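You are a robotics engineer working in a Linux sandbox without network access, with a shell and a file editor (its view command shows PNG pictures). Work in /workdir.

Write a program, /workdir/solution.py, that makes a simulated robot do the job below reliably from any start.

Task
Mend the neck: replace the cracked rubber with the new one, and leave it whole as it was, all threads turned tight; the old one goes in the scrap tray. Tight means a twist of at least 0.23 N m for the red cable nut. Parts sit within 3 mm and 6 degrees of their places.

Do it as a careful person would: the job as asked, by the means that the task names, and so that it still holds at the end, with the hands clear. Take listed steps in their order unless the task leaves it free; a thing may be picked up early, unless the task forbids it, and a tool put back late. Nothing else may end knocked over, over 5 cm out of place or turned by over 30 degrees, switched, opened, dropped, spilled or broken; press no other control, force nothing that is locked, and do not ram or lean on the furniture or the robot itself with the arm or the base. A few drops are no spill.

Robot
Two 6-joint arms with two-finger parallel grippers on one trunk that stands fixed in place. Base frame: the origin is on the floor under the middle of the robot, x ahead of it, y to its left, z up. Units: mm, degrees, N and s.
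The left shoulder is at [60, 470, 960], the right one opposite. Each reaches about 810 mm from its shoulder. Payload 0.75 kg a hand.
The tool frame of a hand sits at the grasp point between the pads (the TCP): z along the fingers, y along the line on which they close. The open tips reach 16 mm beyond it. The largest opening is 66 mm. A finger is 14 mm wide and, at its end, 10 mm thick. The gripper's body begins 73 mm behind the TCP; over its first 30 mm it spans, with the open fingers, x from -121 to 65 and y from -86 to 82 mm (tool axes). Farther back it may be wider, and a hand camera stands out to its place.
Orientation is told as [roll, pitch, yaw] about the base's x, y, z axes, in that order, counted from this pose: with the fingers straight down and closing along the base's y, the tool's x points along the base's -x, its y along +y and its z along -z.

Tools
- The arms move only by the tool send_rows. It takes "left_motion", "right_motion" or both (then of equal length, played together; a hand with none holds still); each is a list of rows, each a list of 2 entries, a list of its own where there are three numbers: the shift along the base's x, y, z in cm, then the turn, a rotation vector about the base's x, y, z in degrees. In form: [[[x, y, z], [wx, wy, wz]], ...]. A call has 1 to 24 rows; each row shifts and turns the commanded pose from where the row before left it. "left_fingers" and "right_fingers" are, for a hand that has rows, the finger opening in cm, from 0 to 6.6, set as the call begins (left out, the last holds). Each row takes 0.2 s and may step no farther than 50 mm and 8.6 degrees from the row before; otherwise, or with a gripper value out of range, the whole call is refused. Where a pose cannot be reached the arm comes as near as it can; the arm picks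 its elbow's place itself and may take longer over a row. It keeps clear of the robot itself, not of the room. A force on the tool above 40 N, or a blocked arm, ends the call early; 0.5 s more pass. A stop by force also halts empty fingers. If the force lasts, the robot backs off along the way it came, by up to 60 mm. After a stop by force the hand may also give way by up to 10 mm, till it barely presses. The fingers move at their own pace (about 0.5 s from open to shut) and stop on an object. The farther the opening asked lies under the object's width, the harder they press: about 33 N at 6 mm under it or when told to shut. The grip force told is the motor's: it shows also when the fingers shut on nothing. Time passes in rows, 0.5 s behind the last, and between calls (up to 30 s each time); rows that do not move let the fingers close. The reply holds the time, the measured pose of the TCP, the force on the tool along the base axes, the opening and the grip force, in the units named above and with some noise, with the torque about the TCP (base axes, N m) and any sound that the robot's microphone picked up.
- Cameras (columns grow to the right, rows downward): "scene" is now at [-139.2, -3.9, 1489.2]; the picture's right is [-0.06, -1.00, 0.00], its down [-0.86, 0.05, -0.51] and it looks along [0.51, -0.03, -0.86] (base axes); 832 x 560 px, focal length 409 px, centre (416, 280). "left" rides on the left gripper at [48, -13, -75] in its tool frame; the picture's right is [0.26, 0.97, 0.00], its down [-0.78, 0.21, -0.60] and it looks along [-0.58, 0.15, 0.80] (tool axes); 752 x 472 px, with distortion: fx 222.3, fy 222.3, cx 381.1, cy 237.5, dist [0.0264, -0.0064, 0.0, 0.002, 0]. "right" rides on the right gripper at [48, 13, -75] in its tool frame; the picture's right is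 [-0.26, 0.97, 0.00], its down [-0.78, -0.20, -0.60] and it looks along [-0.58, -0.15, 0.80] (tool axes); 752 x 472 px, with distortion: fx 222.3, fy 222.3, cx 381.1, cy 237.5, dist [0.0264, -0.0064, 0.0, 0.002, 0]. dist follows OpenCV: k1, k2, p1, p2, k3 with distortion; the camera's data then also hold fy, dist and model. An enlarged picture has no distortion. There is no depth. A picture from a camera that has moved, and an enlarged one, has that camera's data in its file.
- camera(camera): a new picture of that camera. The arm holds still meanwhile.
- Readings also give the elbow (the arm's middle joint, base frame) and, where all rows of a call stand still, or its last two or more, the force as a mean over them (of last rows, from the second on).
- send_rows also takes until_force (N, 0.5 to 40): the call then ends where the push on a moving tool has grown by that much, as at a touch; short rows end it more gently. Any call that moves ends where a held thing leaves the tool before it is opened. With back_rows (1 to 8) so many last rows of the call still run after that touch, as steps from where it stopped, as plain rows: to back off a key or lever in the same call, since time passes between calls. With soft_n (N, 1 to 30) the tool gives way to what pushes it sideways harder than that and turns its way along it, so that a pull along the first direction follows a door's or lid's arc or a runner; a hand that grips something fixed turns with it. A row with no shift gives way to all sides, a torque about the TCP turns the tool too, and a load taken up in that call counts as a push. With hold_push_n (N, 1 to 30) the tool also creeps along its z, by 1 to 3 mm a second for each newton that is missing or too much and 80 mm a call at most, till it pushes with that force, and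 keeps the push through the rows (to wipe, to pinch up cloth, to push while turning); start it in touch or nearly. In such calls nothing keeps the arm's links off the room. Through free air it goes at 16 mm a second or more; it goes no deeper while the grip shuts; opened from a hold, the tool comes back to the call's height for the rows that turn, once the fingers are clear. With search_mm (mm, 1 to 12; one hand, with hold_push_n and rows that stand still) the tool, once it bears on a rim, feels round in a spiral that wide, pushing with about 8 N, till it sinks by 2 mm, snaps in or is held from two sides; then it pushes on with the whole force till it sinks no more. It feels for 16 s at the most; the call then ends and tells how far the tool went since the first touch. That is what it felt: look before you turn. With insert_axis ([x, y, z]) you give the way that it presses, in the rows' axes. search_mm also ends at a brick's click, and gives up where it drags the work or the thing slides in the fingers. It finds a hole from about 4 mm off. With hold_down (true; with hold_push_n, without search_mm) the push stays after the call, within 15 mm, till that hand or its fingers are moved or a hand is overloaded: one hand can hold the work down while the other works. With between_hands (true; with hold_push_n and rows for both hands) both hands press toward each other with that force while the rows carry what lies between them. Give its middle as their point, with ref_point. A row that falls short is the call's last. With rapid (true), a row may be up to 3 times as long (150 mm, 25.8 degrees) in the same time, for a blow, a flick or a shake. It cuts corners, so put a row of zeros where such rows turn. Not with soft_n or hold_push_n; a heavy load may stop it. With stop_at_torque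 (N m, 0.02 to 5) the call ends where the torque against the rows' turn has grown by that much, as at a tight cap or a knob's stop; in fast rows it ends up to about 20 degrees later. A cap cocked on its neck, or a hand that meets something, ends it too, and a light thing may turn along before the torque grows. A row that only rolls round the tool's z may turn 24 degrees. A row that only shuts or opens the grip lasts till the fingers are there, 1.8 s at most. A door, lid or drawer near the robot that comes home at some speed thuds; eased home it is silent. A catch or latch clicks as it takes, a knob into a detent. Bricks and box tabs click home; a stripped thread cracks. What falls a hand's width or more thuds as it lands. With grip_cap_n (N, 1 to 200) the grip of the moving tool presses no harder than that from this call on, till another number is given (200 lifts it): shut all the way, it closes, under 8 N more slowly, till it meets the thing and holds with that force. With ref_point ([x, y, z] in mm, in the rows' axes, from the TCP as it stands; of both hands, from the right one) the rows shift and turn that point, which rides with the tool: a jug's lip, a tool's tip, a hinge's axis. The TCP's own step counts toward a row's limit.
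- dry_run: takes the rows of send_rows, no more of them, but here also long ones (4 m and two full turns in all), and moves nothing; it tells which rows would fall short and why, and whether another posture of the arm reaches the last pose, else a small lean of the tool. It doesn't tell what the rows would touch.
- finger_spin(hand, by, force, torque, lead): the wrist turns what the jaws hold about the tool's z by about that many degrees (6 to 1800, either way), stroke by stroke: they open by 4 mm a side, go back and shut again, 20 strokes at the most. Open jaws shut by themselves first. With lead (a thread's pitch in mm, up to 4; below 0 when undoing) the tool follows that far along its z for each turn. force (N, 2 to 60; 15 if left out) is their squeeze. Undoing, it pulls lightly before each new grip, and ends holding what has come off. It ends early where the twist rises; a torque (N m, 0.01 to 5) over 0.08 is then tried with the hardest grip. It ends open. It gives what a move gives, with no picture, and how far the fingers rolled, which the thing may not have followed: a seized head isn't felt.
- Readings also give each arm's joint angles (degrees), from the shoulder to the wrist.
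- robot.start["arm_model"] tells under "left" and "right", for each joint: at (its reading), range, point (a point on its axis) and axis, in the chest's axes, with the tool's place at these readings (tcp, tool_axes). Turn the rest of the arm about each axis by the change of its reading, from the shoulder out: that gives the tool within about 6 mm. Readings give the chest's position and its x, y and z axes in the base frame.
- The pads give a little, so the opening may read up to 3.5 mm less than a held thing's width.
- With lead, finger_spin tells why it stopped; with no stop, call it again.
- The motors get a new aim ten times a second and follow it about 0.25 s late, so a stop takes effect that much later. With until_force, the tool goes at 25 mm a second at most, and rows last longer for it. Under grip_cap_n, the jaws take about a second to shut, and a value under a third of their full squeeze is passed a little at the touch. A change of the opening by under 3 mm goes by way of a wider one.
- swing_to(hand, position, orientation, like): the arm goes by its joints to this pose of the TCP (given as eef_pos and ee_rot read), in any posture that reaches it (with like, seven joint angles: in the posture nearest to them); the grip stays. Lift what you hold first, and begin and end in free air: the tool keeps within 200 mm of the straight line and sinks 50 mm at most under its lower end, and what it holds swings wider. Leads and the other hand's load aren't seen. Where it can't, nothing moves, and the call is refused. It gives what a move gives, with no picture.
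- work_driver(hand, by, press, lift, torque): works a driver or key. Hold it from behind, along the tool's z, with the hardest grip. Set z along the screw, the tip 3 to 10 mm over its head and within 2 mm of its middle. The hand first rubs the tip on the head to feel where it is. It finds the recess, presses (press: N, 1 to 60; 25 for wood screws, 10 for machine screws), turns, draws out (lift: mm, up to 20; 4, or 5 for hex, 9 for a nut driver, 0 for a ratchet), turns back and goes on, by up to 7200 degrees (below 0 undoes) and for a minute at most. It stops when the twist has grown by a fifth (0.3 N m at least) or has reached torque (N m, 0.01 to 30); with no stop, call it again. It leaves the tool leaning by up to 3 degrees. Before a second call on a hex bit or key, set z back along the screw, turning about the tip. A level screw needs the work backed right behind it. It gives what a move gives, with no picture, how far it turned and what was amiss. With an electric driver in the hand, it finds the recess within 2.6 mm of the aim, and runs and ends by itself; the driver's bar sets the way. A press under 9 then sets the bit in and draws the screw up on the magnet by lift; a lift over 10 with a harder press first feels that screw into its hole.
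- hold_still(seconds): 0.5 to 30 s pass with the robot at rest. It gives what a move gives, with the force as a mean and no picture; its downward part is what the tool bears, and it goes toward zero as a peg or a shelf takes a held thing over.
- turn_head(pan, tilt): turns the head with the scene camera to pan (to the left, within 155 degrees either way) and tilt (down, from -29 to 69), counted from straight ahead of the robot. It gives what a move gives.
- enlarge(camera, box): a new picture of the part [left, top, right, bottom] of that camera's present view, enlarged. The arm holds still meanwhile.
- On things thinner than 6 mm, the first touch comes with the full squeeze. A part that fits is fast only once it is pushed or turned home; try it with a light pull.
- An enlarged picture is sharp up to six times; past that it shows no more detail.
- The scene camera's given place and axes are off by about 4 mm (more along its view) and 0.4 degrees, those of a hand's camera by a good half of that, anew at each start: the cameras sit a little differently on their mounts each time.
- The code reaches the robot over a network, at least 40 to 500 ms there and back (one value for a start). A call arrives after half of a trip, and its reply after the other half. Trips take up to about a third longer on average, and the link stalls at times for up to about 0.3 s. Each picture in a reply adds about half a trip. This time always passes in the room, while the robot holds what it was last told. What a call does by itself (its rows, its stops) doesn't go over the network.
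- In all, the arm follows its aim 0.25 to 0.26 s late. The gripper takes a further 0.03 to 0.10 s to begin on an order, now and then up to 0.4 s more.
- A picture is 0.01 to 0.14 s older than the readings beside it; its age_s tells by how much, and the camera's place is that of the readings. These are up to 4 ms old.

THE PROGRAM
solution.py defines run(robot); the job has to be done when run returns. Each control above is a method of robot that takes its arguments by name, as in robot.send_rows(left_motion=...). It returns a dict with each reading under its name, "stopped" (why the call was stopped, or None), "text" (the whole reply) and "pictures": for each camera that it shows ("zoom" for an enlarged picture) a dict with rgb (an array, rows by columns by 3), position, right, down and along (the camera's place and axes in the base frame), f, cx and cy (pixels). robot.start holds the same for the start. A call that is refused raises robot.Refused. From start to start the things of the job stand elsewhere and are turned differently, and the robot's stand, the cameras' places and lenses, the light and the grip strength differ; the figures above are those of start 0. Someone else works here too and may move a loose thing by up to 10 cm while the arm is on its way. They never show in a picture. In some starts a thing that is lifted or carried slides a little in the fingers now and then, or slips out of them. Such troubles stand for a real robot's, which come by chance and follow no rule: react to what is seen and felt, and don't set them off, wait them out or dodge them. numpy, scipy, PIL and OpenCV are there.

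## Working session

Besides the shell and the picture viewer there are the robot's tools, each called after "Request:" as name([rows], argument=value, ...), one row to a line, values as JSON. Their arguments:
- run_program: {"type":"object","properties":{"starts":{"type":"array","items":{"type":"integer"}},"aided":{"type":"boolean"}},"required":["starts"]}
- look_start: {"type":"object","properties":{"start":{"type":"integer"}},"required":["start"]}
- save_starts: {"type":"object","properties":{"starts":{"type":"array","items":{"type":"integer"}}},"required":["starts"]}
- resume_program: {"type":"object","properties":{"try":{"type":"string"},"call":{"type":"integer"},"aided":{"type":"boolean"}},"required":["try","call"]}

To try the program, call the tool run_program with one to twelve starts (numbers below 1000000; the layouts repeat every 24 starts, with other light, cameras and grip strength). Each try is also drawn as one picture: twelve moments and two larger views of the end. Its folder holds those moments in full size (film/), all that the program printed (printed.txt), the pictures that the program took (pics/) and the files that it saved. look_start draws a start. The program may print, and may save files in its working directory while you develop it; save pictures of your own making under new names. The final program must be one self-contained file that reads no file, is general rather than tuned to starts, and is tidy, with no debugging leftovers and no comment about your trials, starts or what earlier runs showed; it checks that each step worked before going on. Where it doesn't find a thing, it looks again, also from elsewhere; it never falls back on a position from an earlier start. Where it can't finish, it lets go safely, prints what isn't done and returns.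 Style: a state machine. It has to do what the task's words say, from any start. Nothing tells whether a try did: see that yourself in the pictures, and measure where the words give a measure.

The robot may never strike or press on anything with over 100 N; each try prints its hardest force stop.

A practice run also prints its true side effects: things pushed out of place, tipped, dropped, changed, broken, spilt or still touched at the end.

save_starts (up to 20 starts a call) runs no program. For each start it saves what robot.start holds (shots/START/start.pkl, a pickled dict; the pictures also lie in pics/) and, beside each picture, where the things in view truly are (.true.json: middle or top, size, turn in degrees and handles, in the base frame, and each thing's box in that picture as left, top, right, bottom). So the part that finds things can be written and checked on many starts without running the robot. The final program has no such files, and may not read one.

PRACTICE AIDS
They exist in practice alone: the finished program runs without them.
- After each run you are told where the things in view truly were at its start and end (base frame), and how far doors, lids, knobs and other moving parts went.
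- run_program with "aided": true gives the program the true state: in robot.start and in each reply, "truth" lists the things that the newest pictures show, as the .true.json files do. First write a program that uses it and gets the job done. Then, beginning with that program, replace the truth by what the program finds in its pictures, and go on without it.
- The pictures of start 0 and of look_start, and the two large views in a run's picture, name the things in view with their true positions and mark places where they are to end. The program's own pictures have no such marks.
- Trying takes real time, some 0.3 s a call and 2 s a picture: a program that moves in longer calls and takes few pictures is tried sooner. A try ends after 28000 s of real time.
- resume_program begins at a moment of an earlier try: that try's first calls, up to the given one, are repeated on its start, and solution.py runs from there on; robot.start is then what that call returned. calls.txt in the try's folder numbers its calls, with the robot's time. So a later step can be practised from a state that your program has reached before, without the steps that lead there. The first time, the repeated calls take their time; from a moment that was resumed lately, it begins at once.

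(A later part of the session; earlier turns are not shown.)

```bash
cd /workdir; cat runs/012_start0/log.txt | cut -c1-170 | grep -v " turn " | head -120
```

```text
0 t0 == survey
2 t4   mv [-94 163  23] err [-0.8 -0.5  3. ] 1.4 F [-1  0  0] op 66.0
4 t9   mv [ -34 -349   -9] err [-2.1  0.4  4.9] 1.3 F [0 0 1] op 66.1
7 t11 survey [440. 124.   0.] -0.08 0.83 {0: np.float64(0.0), 2: np.float64(0.0), 4: np.float64(1.0), 6: np.float64(0.0)}
7 t11 tray [478.5 -21.5   0. ] 90 1.0
7 t11 spot rubber [556.4 185.2   0. ] 1.0
7 t11 wall [396. 396. 376. 376. 376. 376. 376. 244. 244. 240. 240. 236. 236. 236. 232. 228. 228. 228. 224. 220. 220. 220. 216. 216. 224. 224. 328. 328. 328. 328. 328.] 17
7 t11 == calibrate
10 t20   mv [ 124  418 -104] err [  1.1   0.1 -12.9] 1.1 F [3 3 0] op 66.1
12 t20 neck 0.87 shift [3.9 1.3 2.1] change [3.9 1.3 2.1] swing [ 2.4  2.7 -1.5] lead [0.06, -0.83, -0.4, 0.0, 0.13, -0.03, 0.15, 0.37, 0.4, 0.09, 0.22, 0.2]
14 t27   mv [-127 -420  111] err [-2.5 -1.4  0.9] 0.4 F [-1 -1 -2] op 66.1
16 t33   mv [ 190 -276 -102] err [-1.6  0.5 -8.3] 1.4 F [-3  2 -1] op 66.0
18 t33 neck 0.92 shift [5.6 0.7 0.4] change [5.6 0.7 0.4] swing [-0.3  0.6  1.3] lead [-0.01, -0.7, -0.57, 0.0, -0.09, -0.07, 0.13, 0.44, 0.43, 0.09, 0.22, 0.21]
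18 t33 nut style 0 90
18 t33 == plan
18 t33 == undo_nut
20 t37   mv [ -3  -2 -27] err [-0.2 -0.6  0.4] 0.1 F [-1  0  1] op 66.0
22 t38 neck 0.94 shift [5.3 0.5 0.4] change [-0.3 -0.1  0. ] swing [-0.1  0.4  1.4] lead [-0.03, -0.68, -0.54, -0.01, -0.08, -0.09, 0.12, 0.44, 0.43, 0.1, 0.22, 0.22]
22 t38 top cable nut [ 0.1 -0.  -0.1] [-0.4  0.3 57. ] 1.0 1.0
23 t41   mv [  1   0 -19] err [ 0.5 -0.5 -0.9] 0.2 F [0 0 0] op 44.1
24 t44   mv [  0   1 -19] err [-0.6  0.6  0.8] 0.2 F [-4  3 -1] op 44.1
69 t145   mv [ 0  0 12] err [-0.5 -0.1 -9.3] 0.3 F [  8  -7 -17] op 28.3
69 t145 pull [-1.3 -2.2  3.2]
70 t147   mv [ 1  2 -3] err [-0.8 -2.3  2.9] 0.4 F [ 4 -4  4] op 28.3
75 t159   mv [ 0  0 12] err [0.1 0.  1. ] 0.2 F [-1  1 -1] op 28.4
75 t159 pull [ 0.4 -1.  15. ]
77 t165   mv [ 0 -2 15] err [ 0.3 -0.3  2.4] 0.1 F [ 1 -2 -1] op 28.4
77 t165 == carry
77 t165 == lay_down
79 t169   mv [ 90 120  -1] err [-0.1 -0.8  1.3] 0.2 F [ 5 -1  1] op 28.4
80 t169 held cable nut [-0.2 -0.6  0.1] [-1.1 -0.6 57. ] 1.0
80 t169 lay cable nut [530. 244. 740.] 1.0 1.0
81 t174   mv [   0    0 -174] err [-1.   1.1  0.4] 0.4 F [-4  2  0] op 28.4
82 t176   mv [  1  -1 -14] err [ 2.1 -0.5  2.5] 0.3 F [-3  1  1] op 28.4
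84 t181   mv [  0   0 185] err [-0.4 -0.5 -3.5] 0.2 F [ 1  0 -1] op 43.5
84 t181 == plan
84 t181 == take_off
86 t185   mv [ -94 -119    3] err [ 1.7 -0.4 -1.5] 0.2 F [ 2 -3  0] op 43.5
88 t186 neck 0.8 shift [5.6 0.4 0.1] change [ 0.3 -0.1 -0.4] swing [-0.3  0.6  1.4] lead [-0.02, -1.34, -0.42, 0.07, 0.13, -0.06, 0.12, 0.75, 0.42, 0.0, 0.17, 0.17]
88 t186 top bushing [-0.1  0.   0.3] [-0.2  0.4 57. ] 0.94 1.0
89 t189   mv [ -1  -2 -31] err [ 0.6 -0.3  2.2] 0.2 F [ 2 -1 -1] op 36.2
90 t191   mv [ -1   0 -19] err [-0.7  0.8  1. ] 0.2 F [ 0 -1  0] op 36.2
92 t195   mv [ 0  0 50] err [-1.5  1.2 -0. ] 0.2 F [-2  1  0] op 20.4
92 t195 == carry
92 t195 == lay_down
94 t199   mv [ 43 139   0] err [-0.7  1.6  1.4] 0.0 F [-2  1 -1] op 20.4
95 t199 held bushing [ 1.1 -0.1  0.8] [ 0.2  0.  57. ] 0.52
95 t199 lay bushing [480. 264. 740.] 1.0 1.0
96 t203   mv [  -1   -1 -174] err [-0.5 -0.   0.6] 0.3 F [-2  1 -1] op 20.4
97 t205   mv [  1   0 -15] err [ 1.9 -1.4  3. ] 0.6 F [0 1 2] op 20.4
99 t211   mv [  0   0 184] err [0.4 0.2 0.8] 0.3 F [ 2 -1  0] op 36.5
99 t211 == plan
99 t211 == take_off
101 t214   mv [ -41 -140   -1] err [0.2 0.7 0.2] 0.1 F [-2  1 -1] op 36.5
103 t216 neck 0.77 shift [5.7 0.5 0.1] change [0.1 0.1 0. ] swing [-0.3  0.6  1.4] lead [0.04, -0.98, -0.51, 0.03, -0.25, 0.02, 0.1, 0.79, 0.43, 0.02, 0.2, 0.09]
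103 t216 top head plate [-0.1 -0.   0. ] [ 0.5  0.4 57. ] 0.96 0.92
104 t218   mv [  0  -2 -48] err [ 0.3 -0.1 -0.1] 0.0 F [-3  1 -1] op 66.0
105 t220   mv [  0   0 -15] err [ 0.8  0.1 -0.5] 0.2 F [-2  1  0] op 66.0
107 t225   mv [ 0  0 63] err [ 0.  -0.1 -1.6] 0.2 F [ 1 -2  0] op 55.7
107 t225 == carry
107 t225 == lay_down
109 t229   mv [-19 151   1] err [ 1.6 -1.3  2.7] 0.6 F [ 1  0 -1] op 55.7
110 t229 held head plate [0.6 0.1 0.4] [ 0.  -0.1 57. ] 0.97
110 t229 lay head plate [420. 274. 740.] 1.0 1.0
111 t233   mv [  -2    1 -176] err [ 0.   0.3 -1.4] 0.1 F [ 1 -3 -2] op 55.7
112 t236   mv [  0   0 -13] err [ 0.9 -0.4  2.6] 0.3 F [0 1 2] op 55.7
114 t241   mv [  0   0 186] err [-1.3  0.7  0.9] 0.2 F [-1  1 -1] op 66.1
114 t241 == plan
114 t241 == take_off
116 t245   mv [  21 -151   -1] err [-2.4  1.5 -1. ] 0.3 F [-1  1  0] op 66.1
118 t246 neck 0.81 shift [5.4 0.4 0.6] change [-0.3 -0.1  0.5] swing [-0.4  0.5  1.4] lead [-0.02, -0.89, -0.57, -0.01, -0.07, -0.01, 0.14, 0.74, 0.49, 0.05, 0.16, 0.1]
118 t246 top rubber [ 0.1 -0.1 -0.3] [ 0.1 -0.1 57. ] 1.0 0.94
119 t249   mv [  3  -3 -59] err [ 0.7  0.3 -0.6] 0.1 F [ 0 -1 -1] op 61.9
120 t251   mv [ -1   0 -18] err [ 0.3  0.9 -0.5] 0.1 F [-2  3 -1] op 61.9
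122 t256   mv [ 0  0 78] err [-1.   0.7 -1.7] 0.2 F [-1  1 -2] op 46.7
122 t256 == carry
122 t256 == lay_down
124 t260   mv [-98 110   2] err [ 0.4 -2.   2.1] 0.6 F [ 1 -1  0] op 46.7
125 t260 held rubber [1.7 0.2 1.4] [-0.3 -0.2 57. ] 0.97
125 t260 lay rubber [340. 234. 740.] 1.0 1.0
126 t264   mv [  -1    2 -176] err [-1.5  1.1 -0.6] 0.4 F [ 0  0 -1] op 46.7
127 t266   mv [  2  -1 -13] err [ 1.2 -1.4  2.9] 0.3 F [-4  3  6] op 46.7
129 t272   mv [  0   0 185] err [ 0.8 -1.7  2.8] 0.3 F [0 0 0] op 61.1
129 t272 == plan
129 t272 == take_off
131 t276   mv [ 100 -108   -3] err [ 0.  -0.8 -0.5] 0.2 F [-2  1  0] op 61.1
133 t277 neck 0.81 shift [5.7 0.3 0.3] change [ 0.3 -0.  -0.2] swing [-0.3  0.6  1.4] lead [-0.07, -0.99, -0.41, 0.01, -0.12, -0.04, 0.14, 0.67, 0.45, 0.0, 0.12, 0.05]
133 t277 top neck disc [ 0.1  0.  -0.3] [-1.  -0.4 57. ] 0.98 0.97
134 t280   mv [  0   0 -75] err [ 0.9 -0.2 -0.6] 0.1 F [0 0 0] op 65.6
135 t282   mv [ -1   0 -11] err [0.3 1.8 0.9] 0.3 F [-2  3  0] op 65.6
136 t284   mv [ 0 -2 -1] err [-0.4 -0.9  1.2] 0.2 F [0 0 0] op 65.6
138 t289   mv [ 0  0 87] err [ 1.  -0.6 -4.5] 0.4 F [ 2 -3  0] op 55.6
138 t289 == carry
138 t289 == lay_down
140 t293   mv [-121  -89    4] err [ 1.4  1.1 -3.2] 0.4 F [-1  2 -2] op 55.6
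141 t293 held neck disc [2.4 0.3 2.1] [ 8.   1.  56.4] 0.5
141 t293 lay neck disc [320.  34. 740.] 1.0 1.0
142 t297   mv [  -4    1 -172] err [ 0.5 -1.1  2.7] 0.5 F [ 1 -1  0] op 55.6
143 t299   mv [ -1   1 -17] err [ 2.  -3.6  4.6] 0.8 F [0 0 4] op 55.6
145 t305   mv [  0   0 185] err [-0.4 -0.6 -1.1] 0.1 F [1 0 0] op 66.0
145 t305 == plan
145 t305 == take_off
147 t308   mv [122  90   1] err [ 1.4  1.8 -0.3] 0.3 F [ 1  0 -1] op 66.0
149 t310 neck 0.68 shift [5.5 0.4 0.1] change [-0.2  0.1 -0.3] swing [-0.3  0.6  1.4] lead [0.13, -1.0, -0.47, 0.0, -0.07, 0.01, 0.09, 0.67, 0.5, -0.02, 0.13, 0.05]
149 t310 top cracked rubber [ 0.1 -0.1 -0.2] [-0.4  0.3 57. ] 0.84 0.94
150 t313   mv [ -1  -3 -84] err [-1.3  0.1 -0.5] 0.3 F [-1  2  0] op 62.0
151 t316   mv [  1   0 -19] err [-0.2 -1.   0.7] 0.4 F [0 0 0] op 62.0
153 t321   mv [  0   0 103] err [ 0.1  0.  -2.9] 0.2 F [ 2 -2  0] op 46.4
153 t321 == carry
153 t321 == drop_in_tray
155 t325   mv [  36 -143    3] err [-1.7 -2.3 -2.5] 0.4 F [ 3 -4  1] op 46.4
156 t325 tray [476.8 -20.8   0. ] 90 0.93
157 t329   mv [   1    2 -138] err [-0.4  1.5 -0.4] 0.2 F [ 0  1 -1] op 46.4
158 t332   mv [  0  -1 -32] err [ 1.  -0.7  1. ] 0.4 F [0 0 0] op 46.4
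160 t337   mv [  0   0 174] err [ 0.1 -1.2 -3.9] 0.3 F [ 5 -7  1] op 55.4
160 t337 == plan
160 t337 == fetch
160 t337 fetch rubber [556.4 185.2 740. ] left (12, -30)
162 t342   mv [ 81 206   4] err [0.5 0.4 3. ] 0.1 F [-4  3 -1] op 55.4
164 t346   mv [  -1    0 -139] err [ 1.4  0.2 -1. ] 0.2 F [ 2 -1  0] op 61.7
```

```bash
cd /workdir && wc -l src/*.py && cat mk.sh
```

```text
  107 src/p1.py
  309 src/p2.py
  229 src/p3.py
  686 src/p4.py
 1331 total
#!/bin/bash
# ./mk.sh final | ./mk.sh [extra files]
cd /workdir
if [ "$1" = final ]; then cat src/p*.py > solution.py; else cat src/p*.py "$@" dev/hook.py > solution.py; fi
python3 -m py_compile solution.py
```

```bash
cd /workdir && cat src/p1.py src/p2.py
```

```text
"""Replace the cracked rubber of the dummy neck and tighten the cable nut again."""
import copy
from collections import namedtuple

import cv2
import numpy as np
from scipy.spatial.transform import Rotation

# ---------------------------------------------------------------- the things (mm)

UP = np.array([0.0, 0.0, 1.0])
TABLE = 740.0
FIRST_SEAT = 772.0
ROD_TIP = 902.0
ROD_RADIUS = 4.0
PITCH = 1.25

Part = namedtuple('Part', 'name colour radius height chamfer')
RUBBER = Part('rubber', 'black', 24.0, 16.0, 0.75)
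CRACKED = Part('cracked rubber', 'brown', 24.0, 16.0, 0.75)
DISC = Part('neck disc', 'metal', 28.5, 9.0, 0.2)
HEAD = Part('head plate', 'blue', 28.5, 12.0, 0.4)
BUSHING = Part('bushing', 'white', 11.0, 14.0, 0.4)
NUT = Part('cable nut', 'red', 14.9, 16.5, 0.5)
NUT_COLLAR = 6.5
WHOLE_NECK = [RUBBER, DISC, RUBBER, DISC, RUBBER, DISC, RUBBER, HEAD, BUSHING, NUT]

TRAY_HALF = np.array([50.0, 60.0])
TRAY_FLOOR = 744.0

# Usual colour of each surface, then how much its brightness and its hue vary.
COLOURS = dict(mat=((108, 138, 115), 0.25, 0.045), plate=((68, 68, 76), 0.14, 0.045),
               metal=((150, 150, 150), 0.3, 0.045), white=((185, 183, 180), 0.2, 0.045),
               black=((32, 32, 33), 0.16, 0.045), blue=((40, 75, 150), 0.3, 0.12),
               red=((150, 45, 40), 0.3, 0.12), brown=((100, 76, 46), 0.25, 0.1),
               yellow=((158, 135, 40), 0.3, 0.12))

Solid = namedtuple('Solid', 'base axis radius height colour')


def unit(v):
    return v / np.linalg.norm(v, axis=-1, keepdims=True)


def turn(vector):
    return Rotation.from_rotvec(vector).as_matrix()


def turn_vector(matrix):
    return Rotation.from_matrix(matrix).as_rotvec()


def about_z(degrees):
    return turn(UP * np.radians(degrees))


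def solids_of(part, base, axis=UP):
    """The cylinders that make up a part whose underside has its middle at base."""
    low = part.chamfer + (NUT_COLLAR if part is NUT else 0.0)
    solids = [Solid(base + low * axis, axis, part.radius, part.height - part.chamfer - low, part.colour)]
    if part is NUT:
        solids.append(Solid(base, axis, 9.0, NUT_COLLAR, part.colour))
    return solids


def seat(level):
    """Height at which the part of that level rests, counted from the bottom of the neck."""
    return FIRST_SEAT + sum(part.height for part in WHOLE_NECK[:level])


class Fixture:
    """The base plate with its rod, and the parts that are on the rod."""

    def __init__(self, xy, yaw, parts):
        self.origin = np.array([xy[0], xy[1], 0.0])
        self.axes = about_z(yaw)
        self.parts = list(parts)

    def at(self, height):
        return self.origin + height * UP

    def solids(self):
        solids = [Solid(self.at(759.0), UP, 34.1, 0.8, 'metal'), Solid(self.at(760.0), UP, 29.0, 12.0, 'metal')]
        for level, part in enumerate(self.parts):
            solids += solids_of(part, self.at(seat(level)))
        top = seat(len(self.parts))
        if top < ROD_TIP - 10:
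            solids.append(Solid(self.at(top), UP, ROD_RADIUS, ROD_TIP - 4 - top, 'metal'))
        return solids

    def plate_edges(self, eye):
        """Outline of the base plate and of its label."""
        groups = []
        for quarter in range(4):
            out, along = (self.axes @ about_z(90 * quarter)).T[:2]
            near = (eye - self.origin) @ out > 60
            middle = self.at(TABLE) + 59.4 * out if near else self.at(750.1) + 60.2 * out
            groups.append((*segment(middle - 55 * along, middle + 55 * along, out, 30), 'plate'))
        corners = np.array([[-54.7, -32.2, 752], [-43.6, -32.2, 752], [-43.6, 32.2, 752], [-54.7, 32.2, 752]])
        corners = self.origin + corners @ self.axes.T
        for a, b, count in zip(corners, np.roll(corners, -1, 0), (5, 20, 5, 20)):
            groups.append((*segment(a, b, np.cross(unit(b - a), UP), count), 'white'))
        return groups

    def on_plate(self, points):
        return np.abs((points - self.origin) @ self.axes)[:, :2].max(1) < 60


# ---------------------------------------------------------------- seeing

TONE_AXES = unit(np.array([[1.0, 1, 1], [1, -1, 0], [1, 1, -2]])) * [[0.4], [1], [1]]


def tone(rgb):
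    """Log brightness and two log hues: a step in these is the same in any light."""
    return np.log(np.asarray(rgb, np.float32) + 25) @ TONE_AXES.T.astype(np.float32)


TONES = {name: tone(colour[0]) for name, colour in COLOURS.items()}
HIDDEN = len(COLOURS)
ALIKE = dict(metal=('metal', 'white'), white=('metal', 'white'), plate=('plate', 'black'))


def balanced(image):
    """The image in the light in which the mat has its usual colour."""
    few = image[::4, ::4].reshape(-1, 3)
    green = few[(few[:, 1] > 1.1 * few[:, 0]) & (few[:, 1] > 1.02 * few[:, 2]) & (few[:, 1] > 50)]
    if len(green) < 0.02 * len(few):
        return image
    return image * (COLOURS['mat'][0] / np.median(green, 0)).astype(np.float32)


def colour_labels(image):
    tones = tone(image)
    return np.argmin([(((tones - TONES[name]) / np.float32([light, hue, hue])) ** 2).sum(2)
                      for name, (_, light, hue) in COLOURS.items()], 0).astype(np.uint8)


class View:
    """A picture without distortion, with its camera's place."""

    def __init__(self, picture):
        self.eye = np.array(picture['position'], float)
        self.axes = Rotation.from_matrix([picture['right'], picture['down'], picture['along']]).as_matrix()
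        self.focal = picture['f']
        self.centre = np.array([picture['cx'], picture['cy']]) - 0.5
        self.image = balanced(cv2.GaussianBlur(np.asarray(picture['rgb'], np.float32), (0, 0), 0.7))
        self.labels = np.pad(colour_labels(self.image)[5:-5, 5:-5], 5, constant_values=HIDDEN)

    def placed(self, eye, axes):
        view = copy.copy(self)
        view.eye, view.axes = eye, axes
        return view

    def pixel(self, points):
        local = (np.asarray(points, float) - self.eye) @ self.axes.T
        return self.centre + self.focal * local[..., :2] / np.maximum(local[..., 2:], 1.0)

    def ray(self, pixels):
        slope = (np.asarray(pixels, float) - self.centre) / self.focal
        return unit(np.concatenate([slope, np.ones_like(slope[..., :1])], -1) @ self.axes)

    def at_height(self, pixels, height):
        ray = self.ray(pixels)
        return self.eye + ray * (height - self.eye[2]) / ray[..., 2:]

    def colours(self, pixels):
        grid = pixels.astype(np.float32).reshape(len(pixels), -1, 2)
        found = cv2.remap(self.image, grid, None, cv2.INTER_LINEAR, borderMode=cv2.BORDER_REPLICATE)
        return found.reshape(*pixels.shape[:-1], 3)

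    def label(self, pixels):
        index = np.clip(np.rint(pixels), 0, np.array(self.labels.shape[::-1]) - 1).astype(int)
        return self.labels[index[..., 1], index[..., 0]]

    def share(self, points, colour):
        """Which share of the points along the last but one axis shows that colour, of those in sight."""
        labels = self.label(self.pixel(points))
        wanted = [list(COLOURS).index(name) for name in ALIKE.get(colour, (colour,))]
        return np.isin(labels, wanted).sum(-1) / np.maximum((labels != HIDDEN).sum(-1), 0.5 * labels.shape[-1])

    def in_sight(self, points):
        return (self.label(self.pixel(points)) != HIDDEN).mean(-1)

    def without(self, corners, margin=5):
        """The view with the outline of a convex body left out."""
        view = copy.copy(self)
        view.labels = self.labels.copy()
        hull = cv2.convexHull(np.rint(self.pixel(corners)).astype(np.int32))
        cv2.fillConvexPoly(view.labels, hull, HIDDEN)
        cv2.polylines(view.labels, [hull], True, HIDDEN, 2 * margin)
        return view

    def without_solids(self, solids, margin=3):
        view = self
        for solid in solids:
            view = view.without(silhouette(self.eye, solid, 24)[0], margin)
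        return view


def segment(a, b, outward, count):
    """Points on a straight edge, with its direction and the way out of the body."""
    share = (np.arange(count)[:, None] + 0.5) / count
    return a + share * (b - a), np.tile(unit(b - a), (count, 1)), np.tile(outward, (count, 1))


def silhouette(eye, solid, count=72):
    """Points on a cylinder's outline as seen from eye, with directions as in segment."""
    offset = eye - solid.base
    toward = unit(offset - (offset @ solid.axis) * solid.axis + 1e-9)
    across = np.cross(solid.axis, toward)
    distance = offset @ toward
    angle = (np.arange(count)[:, None] + 0.5) * 2 * np.pi / count
    outward = np.cos(angle) * toward + np.sin(angle) * across
    far = distance * np.cos(angle) <= solid.radius
    pieces = [(solid.base + solid.radius * outward + far * solid.height * solid.axis,
               np.cross(solid.axis, outward), outward)]
    if distance > 1.1 * solid.radius:
        graze = np.arccos(solid.radius / distance)
        for side in (1, -1):
            out = np.cos(graze) * toward + side * np.sin(graze) * across
            foot = solid.base + solid.radius * out
            pieces.append(segment(foot, foot + solid.height * solid.axis, out, max(2, int(solid.height / 2.5))))
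    return [np.vstack(column) for column in zip(*pieces)]


def ray_depth(eye, rays, solid):
    """How far each ray goes till it meets the cylinder."""
    offset = eye - solid.base
    level, climb = offset @ solid.axis, rays @ solid.axis + 1e-12
    offset, flat = offset - level * solid.axis, rays - climb[:, None] * solid.axis
    a, b = (flat * flat).sum(1) + 1e-12, flat @ offset
    spread = b * b - a * (offset @ offset - solid.radius ** 2)
    root = np.sqrt(np.maximum(spread, 0))
    caps = np.sort([-level / climb, (solid.height - level) / climb], 0)
    enter, leave = np.maximum((-b - root) / a, caps[0]), np.minimum((-b + root) / a, caps[1])
    return np.where((spread > 0) & (leave > enter) & (enter > 0), enter, np.inf)


Edges = namedtuple('Edges', 'points pixels normals steps')


def edges_of(view, groups, solids=(), fixture=None):
    """The visible points of some outlines, and the step in tone that each should show."""
    points, along, outward = (np.vstack([group[k] for group in groups]) for k in range(3))
    inside = np.concatenate([[group[3]] * len(group[0]) for group in groups])
    pixels = view.pixel(points)
    tangent = unit(view.pixel(points + 0.1 * along) - pixels + 1e-12)
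    normals = tangent[:, ::-1] * [-1, 1]
    normals *= np.sign(((view.pixel(points + 0.1 * outward) - pixels) * normals).sum(1))[:, None]
    distance = np.linalg.norm(points - view.eye, axis=1)
    names = np.array([solid.colour for solid in solids] + ['plate', 'mat'])
    keep, beyond = view.label(pixels) != HIDDEN, []
    for offset in (1.0, 3.5):
        rays = view.ray(pixels + offset * normals)
        plate = np.full(len(rays), np.inf)
        if fixture:
            reach = (TABLE + 10 - view.eye[2]) / rays[:, 2]
            plate = np.where(fixture.on_plate(view.eye + reach[:, None] * rays) & (reach > 0), reach, plate)
        depths = np.array([ray_depth(view.eye, rays, s) for s in solids] + [plate, np.full(len(rays), 1e4)])
        keep &= depths.min(0) > distance - 3
        beyond.append(names[depths.argmin(0)])
    keep &= (beyond[0] == beyond[1]) & (beyond[0] != inside)
    steps = np.array([TONES[b] - TONES[a] for a, b in zip(inside[keep], beyond[0][keep])]).reshape(-1, 3)
    return Edges(points[keep], pixels[keep], normals[keep], steps)


def find_edges(view, edges, reach):
    """Seek each expected edge along its normal; gives the pixels found and how well they match."""
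    pace = 0.5 if reach < 8 else 1.0
    half = int(2 / pace)
    offsets = pace * np.arange(-int(reach / pace) - half - 2, int(reach / pace) + half + 3)
    lines = edges.pixels[:, None] + offsets[:, None] * edges.normals[:, None]
    sideways = (edges.normals[:, ::-1] * [-1.5, 1.5])[:, None]
    profile = sum(view.colours(lines + k * sideways) for k in (-1, 0, 1)) / 3
    tones = tone(profile)
    step = tones[:, 2 * half:] - tones[:, :-2 * half]
    size = (step * unit(edges.steps)[:, None]).sum(2)
    alike = np.clip(size / (np.linalg.norm(step, axis=2) + 1e-6), 0, 1) ** 2
    alike *= np.clip(2 * size / np.linalg.norm(edges.steps, axis=1)[:, None], 0, 1)
    slope = np.linalg.norm(profile[:, 2:] - profile[:, :-2], axis=2)[:, half - 1:-half + 1] / (2 * pace)
    before, here, after = slope[:, :-2], slope[:, 1:-1], slope[:, 2:]
    match = ((here >= after) & (here > before)) * alike[:, 1:-1] * np.minimum(here / 5, 1)
    offsets = offsets[half + 1:-half - 1]
    best = np.arange(len(match)), (match * np.exp(-0.72 * (offsets / reach) ** 2)).argmax(1)
    bend = np.minimum(before[best] - 2 * here[best] + after[best], -1e-6)
    shift = offsets[best[1]] + pace * np.clip(0.5 * (before[best] - after[best]) / bend, -1, 1)
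    return edges.pixels + shift[:, None] * edges.normals, np.where(match[best] > 0.2, match[best], 0)


def register(view, outline, pivot, frame, spread, reaches):
    """Move the camera about pivot till the outline lies on the picture's edges.

    spread tells how far it may be off, in mm and degrees along and about the axes of frame.
    Gives the view as moved and the share of the outline that is confirmed.
    """
    both = np.kron(np.eye(2), frame)
    prior = both @ np.diag(np.r_[spread[:3], np.radians(spread[3:])] ** -2.0) @ both.T
    change, moved, share = np.zeros(6), view, 0.0
    for reach in reaches:
        edges = outline(moved)
        if len(edges.points) < 15:
            return moved, 0.0
        found, match = find_edges(moved, edges, reach)
        scale = max(reach / 3, 0.7)
        for _ in range(3):
            miss = ((moved.pixel(edges.points) - found) * edges.normals).sum(1)
            local = (edges.points - moved.eye) @ moved.axes.T
            slant = -(edges.normals * local[:, :2]).sum(1) / local[:, 2]
            pull = np.c_[edges.normals, slant] * moved.focal / local[:, 2:] @ moved.axes
            jacobian = -np.c_[pull, np.cross(edges.points - pivot - change[:3], pull)]
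            weight = match / (1 + (miss / scale) ** 2) ** 2 / scale ** 2
            change -= np.linalg.solve(jacobian.T @ (jacobian * weight[:, None]) + prior,
                                      jacobian.T @ (weight * miss) + prior @ change)
            swing = turn(change[3:])
            moved = view.placed(pivot + change[:3] + swing @ (view.eye - pivot), view.axes @ swing.T)
        share = float(np.mean((match > 0) & (np.abs(miss) < 1.2)))
    return moved, share


def fixture_outline(fixture, others=()):
    solids = fixture.solids()

    def outline(view):
        groups = fixture.plate_edges(view.eye) + [(*silhouette(view.eye, s), s.colour) for s in solids]
        return edges_of(view, groups, solids + list(others), fixture)
    return outline


def fit_part(view, part, base, frame, spread, reaches, fixture, others=()):
    """Where a part truly is that should be at base, with its axis along the z of frame."""
    solids = solids_of(part, base, frame[:, 2])
    scene = solids + fixture.solids() + list(others)

    def outline(moved):
        return edges_of(moved, [(*silhouette(moved.eye, s), s.colour) for s in solids], scene, fixture)
    moved, share = register(view, outline, base + part.height / 2 * frame[:, 2], frame, spread, reaches)
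    swing = view.axes.T @ moved.axes
    return view.eye + swing @ (base - moved.eye), swing @ frame[:, 2], share


def ring(radii, height, count=12):
    angle = 2 * np.pi * np.arange(count) / count
    return np.vstack([np.c_[r * np.cos(angle + r), r * np.sin(angle + r), np.full(count, height)] for r in radii])


def grid(centre, half, pace):
    """Places on the floor plan round a centre, shaped to be added to a list of points."""
    steps = pace * np.arange(-int(half / pace), int(half / pace) + 1)
    x, y = np.meshgrid(centre[0] + steps, centre[1] + steps)
    return np.c_[x.ravel(), y.ravel(), np.zeros(x.size)][:, None]


def best_place(score, places):
    """The middle of the best scoring places, and their score."""
    best = score.argmax()
    near = (score >= score[best] - 0.03) & (np.linalg.norm(places[:, 0] - places[best], axis=1) < 15)
    return places[near, 0].mean(0), float(score[best])


def spot_neck(view, centre, half):
    """The whole neck, known by its red nut on the blue plate over the dark base."""
    places = grid(centre, half, 4)
    score = view.share(places + ring((8, 11), seat(10) - 0.5), 'red')
    score *= np.minimum(2 * view.share(places + ring((19, 24), seat(8)), 'blue'), 1)
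    score *= 0.5 + np.minimum(view.share(places + ring((42, 52), 752), 'plate'), 0.5)
    return best_place(score, places)


def plate_yaw(view, origin):
    """How the base plate is turned, from its dark corners and its white label."""
    corners = np.array([[x, y, 752] for x in (-55, 55) for y in (-55, -38, 38, 55)], float)
    label = np.array([[x, y, 752] for x in (-53, -45) for y in np.linspace(-30, 30, 9)], float)
    yaws = np.arange(-180, 180, 3)
    turned = np.array([about_z(yaw).T for yaw in yaws])
    score = view.share(origin + corners @ turned, 'plate') + view.share(origin + label @ turned, 'white')
    best = np.exp(1j * np.radians(yaws[score >= score.max() - 0.06]))
    return np.degrees(np.angle(best.mean()))


def spot_part(view, part, places, floor=TABLE):
    """How much each place looks like that part lying flat with something else round it."""
    top = floor + part.height
    inner = view.share(places + ring(np.linspace(7.5, part.radius - 2.5, 3), top), part.colour)
    score = np.zeros(len(places))
    likely = inner > 0.4
    if likely.any():
        away = unit((places[likely] - view.eye) * [1, 1, 0])
        rim = ring([part.radius + 5], 0, 24)
        around = places[likely] + rim + np.where((away * rim).sum(2) > 0, top, floor)[..., None] * UP
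        other = 1 - view.share(around, part.colour)
        ground = view.share(around, 'mat') + view.share(around, 'yellow')
        score[likely] = inner[likely] * other * (0.5 + 0.5 * ground)
    return score


def spot_tray(view, centre, half):
    """Middle, turn and score of the yellow tray."""
    places = grid(centre, half, 10)
    places = places[view.share(places + ring((10, 25, 40), 755), 'yellow') > 0.5]
    if not len(places):
        return None, 0.0, 0.0
    places = grid(np.median(places[:, 0], 0), 45, 3)
    side = np.linspace(-0.8, 0.8, 7)
    frame = np.array([[a, b] for s in (-1, 1) for k in side for a, b in ((s, k), (k, s))])
    inner = np.c_[frame * (TRAY_HALF - 3), np.full(len(frame), 764)]
    outer = np.c_[frame * (TRAY_HALF + 5), np.full(len(frame), 764)]
    found = []
    for yaw in range(0, 180, 6):
        inside, outside = (places + points @ about_z(yaw).T for points in (inner, outer))
        near = ((outside - places) * (view.eye - places)).sum(2, where=[True, True, False]) > 0
        outside[near, 2] = TABLE
        found.append((*best_place(view.share(inside, 'yellow') * (1 - view.share(outside, 'yellow')), places), yaw))
    middle, score, yaw = max(found, key=lambda entry: entry[1])
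    return middle, yaw, score
```

```bash
cd /workdir && cat src/p3.py
```

```text
# ---------------------------------------------------------------- the arms

TIP = 15.4
FULL_OPENING = 66.0
STRAIGHT_DOWN = np.diag([-1.0, 1.0, -1.0])
JOINTS = [0, 1, 3, 4, 5, 6]
STILL = [[0, 0, 0], [0, 0, 0]]

Pose = namedtuple('Pose', 'point axes')


class Setback(Exception):
    """A step did not work out."""


def between(a, b, share):
    return Pose(a.point + share * (b.point - a.point), turn(share * turn_vector(b.axes @ a.axes.T)) @ a.axes)


def gap(a, b):
    """The shift and the turn, in mm and degrees, that lead from pose a to pose b."""
    return b.point - a.point, np.degrees(turn_vector(b.axes @ a.axes.T))


def finger_corners(opening, side, z):
    """A finger's section at z in the tool frame: pad front, pad back, outer back, outer front."""
    back, inner = TIP - z, opening / 2
    outer = inner + 1.66 + 0.447 * back
    x0, x1 = -1.7 - 0.111 * back, 8.4 + 0.197 * back
    return np.array([[x0, side * inner, z], [x1, side * inner, z], [x1, side * outer, z], [x0, side * outer, z]])


class Chain:
    """The kinematics of one arm."""

    def __init__(self, model, chest, chest_axes):
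        self.zero = np.radians(model['at'])[JOINTS]
        self.limits = np.radians(model['range'])[JOINTS]
        self.points = chest + np.array(model['point'])[JOINTS] @ chest_axes
        self.axes = unit(np.array(model['axis'])[JOINTS] @ chest_axes)
        tool = Rotation.from_matrix((np.array(model['tool_axes']) @ chest_axes).T).as_matrix()
        self.tool = Pose(chest + np.array(model['tcp']) @ chest_axes, tool)
        self.shoulder, elbow, wrist = self.points[[1, 2, 4]]
        self.span = np.linalg.norm(elbow - self.shoulder) + np.linalg.norm(wrist - elbow)
        self.hand = np.linalg.norm(self.tool.point - wrist)

    def forward(self, angles):
        swing, shift, points, axes = np.eye(3), np.zeros(3), [], []
        for point, axis, joint in zip(self.points, self.axes, turn(self.axes * (angles - self.zero)[:, None])):
            points.append(swing @ point + shift)
            axes.append(swing @ axis)
            shift, swing = shift + swing @ (point - joint @ point), swing @ joint
        tip = swing @ self.tool.point + shift
        return Pose(tip, swing @ self.tool.axes), np.c_[np.cross(axes, tip - np.array(points)), axes].T

    def inverse(self, pose, angles):
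        for _ in range(25):
            now, jacobian = self.forward(angles)
            step = np.linalg.solve(jacobian, np.r_[pose.point - now.point, turn_vector(pose.axes @ now.axes.T)])
            angles = angles + step * 0.3 / max(np.abs(step).max(), 0.3)
            if np.abs(step).max() < 1e-4:
                break
        return angles

    def spare_reach(self, pose):
        return self.span - np.linalg.norm(pose.point - self.hand * pose.axes[:, 2] - self.shoulder)


class Arm:
    """One arm. Poses given to it and taken from it are true ones, as its camera has found them.

    Its joints sag and stick, so every aim leads the joint by an amount that is learnt on the way.
    """

    def __init__(self, robot, side):
        start = robot.start
        self.robot, self.side = robot, side
        self.chain = Chain(start['arm_model'][side], np.array(start['chest position']), np.array(start['chest axes']))
        self.shift, self.swing = np.zeros(3), np.eye(3)
        self.lead = np.radians([0, -0.9, -0.45, 0.05, -0.15, 0, 0.15, 0.8, 0.35, 0.1, 0.2, 0.18])
        self.doubt = np.diag(np.radians([0.1, 0.3, 0.3, 0.1, 0.2, 0.1, 0.05, 0.15, 0.1, 0.05, 0.07, 0.07]) ** 2)
        self.sense(start)
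        self.aim = None
        camera = View(start['pictures'][side])
        self.listed_mount = Pose((camera.eye - self.read.point) @ self.read.axes, camera.axes @ self.read.axes)
        self.mount = self.listed_mount

    def sense(self, reply):
        def reading(name):
            return np.array(reply[f'{self.side}_{name}'], float)
        axes = Rotation.from_euler('xyz', reading('ee_rot'), degrees=True).as_matrix() @ STRAIGHT_DOWN
        self.read = Pose(reading('eef_pos'), axes)
        self.opening, self.torque = float(reading('opening')), reading('ft_torque')
        angles = np.radians(reading('joint angles'))[JOINTS]
        pose, jacobian = self.chain.forward(angles)
        weight = np.r_[[1 / 0.1] * 3, [1 / np.radians(0.05)] * 3]
        miss = np.r_[self.read.point - pose.point, turn_vector(axes @ pose.axes.T)] * weight
        system = np.r_[jacobian * weight[:, None], np.eye(6) / np.radians(0.04)]
        self.angles = angles + np.linalg.lstsq(system, np.r_[miss, np.zeros(6)], rcond=None)[0]

    @property
    def pose(self):
        return Pose(self.read.point + self.shift, self.swing @ self.read.axes)

    def as_read(self, pose):
        return Pose(pose.point - self.shift, self.swing.T @ pose.axes)

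    def spare_reach(self, pose):
        return self.chain.spare_reach(self.as_read(pose))

    def facing(self, point, lean, yaw=0.0):
        """Tool axes that lean away from the shoulder, with the pads upright."""
        away = point - self.chain.shoulder
        return about_z(np.degrees(np.arctan2(away[1], away[0])) + yaw) @ turn([0, -np.radians(lean), 0]) @ STRAIGHT_DOWN

    def anchor(self):
        """Make the robot's commanded pose known, where the arm stands."""
        angles = self.angles + self.lead[:6]
        self.aim = self.chain.forward(angles)[0]
        euler = Rotation.from_matrix(self.aim.axes @ STRAIGHT_DOWN).as_euler('xyz', degrees=True)
        self.sense(self.robot.swing_to(hand=self.side, position=self.aim.point.tolist(), orientation=euler.tolist(),
                                       like=np.insert(np.degrees(angles), 2, 0).tolist()))

    def send(self, aims, rapid=False, **options):
        """Run the commanded pose through aims."""
        limit = 2.9 if rapid else 0.97
        poses = [self.aim]
        for aim in aims:
            shift, twist = gap(poses[-1], aim)
            count = int(max(np.linalg.norm(shift) / 50, np.linalg.norm(twist) / 8.6) / limit) + 1
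            poses += [between(poses[-1], aim, (k + 1) / count) for k in range(count)]
        for first in range(0, len(poses) - 1, 24):
            batch = poses[first:first + 25]
            rows = [[(shift / 10).tolist(), twist.tolist()] for shift, twist in map(gap, batch, batch[1:])]
            reply = self.robot.send_rows(**{f'{self.side}_motion': rows}, rapid=rapid, **options)
            self.sense(reply)
            self.aim = batch[-1]
            if reply['stopped']:
                self.aim = None
                raise Setback(reply['stopped'])

    def follow(self, path, free=True, **options):
        """Take the tool through a list of poses. Only a free move tells about sag and friction."""
        if self.aim is None:
            self.anchor()
        start = angles = turned_at = self.angles
        least = np.radians([0.03, 0.04, 0.05, 0.08, 0.08, 0.1])
        signs, aims = np.zeros(6), []
        for pose in path:
            angles = self.chain.inverse(self.as_read(pose), angles)
            moves = np.abs(angles - turned_at) > least
            signs = np.where(moves, np.sign(angles - turned_at), signs)
            turned_at = np.where(moves, angles, turned_at)
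            aims.append(angles + self.lead[:6] + signs * self.lead[6:])
        poses = [self.chain.forward(aim)[0] for aim in aims + [angles + self.lead[:6]]]
        self.send(poses[:-1] + [poses[-2]] * 2 + poses[-1:], **options)
        travel = np.degrees(np.abs(self.angles - start)[:5].max())
        self.doubt += np.diag(np.radians([0.01, 0.03, 0.03, 0.01, 0.02, 0.01] + [0.005] * 6) ** 2) * (1 + travel)
        if free and signs.any():
            self.learn(aims[-1] - self.angles, signs)

    def learn(self, lag, signs):
        """Kalman update of each joint's sag and dead band from how far it fell short."""
        moved = signs != 0
        model = np.c_[np.eye(6), np.diag(signs)][moved]
        scatter = np.linalg.inv(self.chain.forward(self.angles)[1])[moved] * np.r_[[0.7] * 3, [np.radians(0.05)] * 3]
        noise = scatter @ scatter.T + np.eye(moved.sum()) * np.radians(0.06) ** 2
        gain = self.doubt @ model.T @ np.linalg.inv(model @ self.doubt @ model.T + noise)
        self.lead += gain @ np.clip(lag[moved] - model @ self.lead, -0.03, 0.03)
        self.doubt -= gain @ model @ self.doubt

    def move(self, goal, speed=130.0, free=True, **options):
        """Go straight to a pose, easing in and out."""
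        start = self.pose
        shift, twist = gap(start, goal)
        rows = int(max(np.linalg.norm(shift) / (0.2 * speed), np.linalg.norm(twist) / 5.5) * 1.3) + 1
        shares = np.linspace(0, 1, rows + 1)[1:]
        shares = shares - 0.3 * np.sin(2 * np.pi * shares) / np.pi
        self.follow([between(start, goal, share) for share in shares], free, **options)

    def settle(self, goal, within=1.0, speed=130.0):
        """Go to a pose and correct till the tool is that near to it; twice as much is let pass in height."""
        for _ in range(6):
            self.move(goal, speed)
            shift, twist = gap(self.pose, goal)
            if np.linalg.norm(shift * [1, 1, 0.5]) < within and np.linalg.norm(twist) < 1.0:
                return True
        return False

    def fingers(self, opening, squeeze=200, rows=1):
        self.sense(self.robot.send_rows(**{f'{self.side}_motion': [STILL] * rows, f'{self.side}_fingers': opening / 10},
                                        grip_cap_n=squeeze))

    def picture(self, box):
        """An enlarged picture of the hand's camera, with the pose that the motors read at that moment."""
        view = View(self.robot.enlarge(camera=self.side, box=box)['pictures']['zoom'])
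        axes = view.axes.T @ self.listed_mount.axes
        self.read = Pose(view.eye - axes @ self.listed_mount.point, axes)
        return view

    def look(self, box=(140, 0, 620, 300)):
        """A view from the hand in the true frame, with the fingers left out."""
        view = self.picture(list(box)).placed(*self.mount)
        for side in (1, -1):
            view = view.without(np.r_[finger_corners(self.opening, side, TIP), finger_corners(self.opening, side, -45)])
        pose = self.pose
        return view.placed(pose.point + pose.axes @ view.eye, view.axes @ pose.axes.T)

    def calibrate(self):
        """Find how the camera sits on the hand, from the outline of the open fingers."""
        groups = []
        for side in (1, -1):
            tip, root = finger_corners(self.opening, side, TIP), finger_corners(self.opening, side, -4.0)
            groups += [(*segment(tip[0], tip[1], np.array([0, -side, 1.0]), 14), 'black'),
                       (*segment(tip[2], root[2], np.array([1.0, side, 1]), 20), 'black')]
        view = self.picture([250, 100, 510, 263]).placed(*self.listed_mount)
        moved, share = register(view, lambda v: edges_of(v, groups), view.eye, np.eye(3),
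                                [2.5, 2.5, 2.5, 0.3, 0.3, 0.3], (32, 24, 16, 10, 5, 3, 2))
        if share > 0.5:
            self.mount = Pose(moved.eye, moved.axes)
        return share > 0.5

    def adopt(self, view):
        """Take the camera's place in a view that was fitted to the fixture as the truth."""
        axes = view.axes.T @ self.mount.axes
        self.swing = axes @ self.read.axes.T
        self.shift = view.eye - axes @ self.mount.point - self.read.point
```

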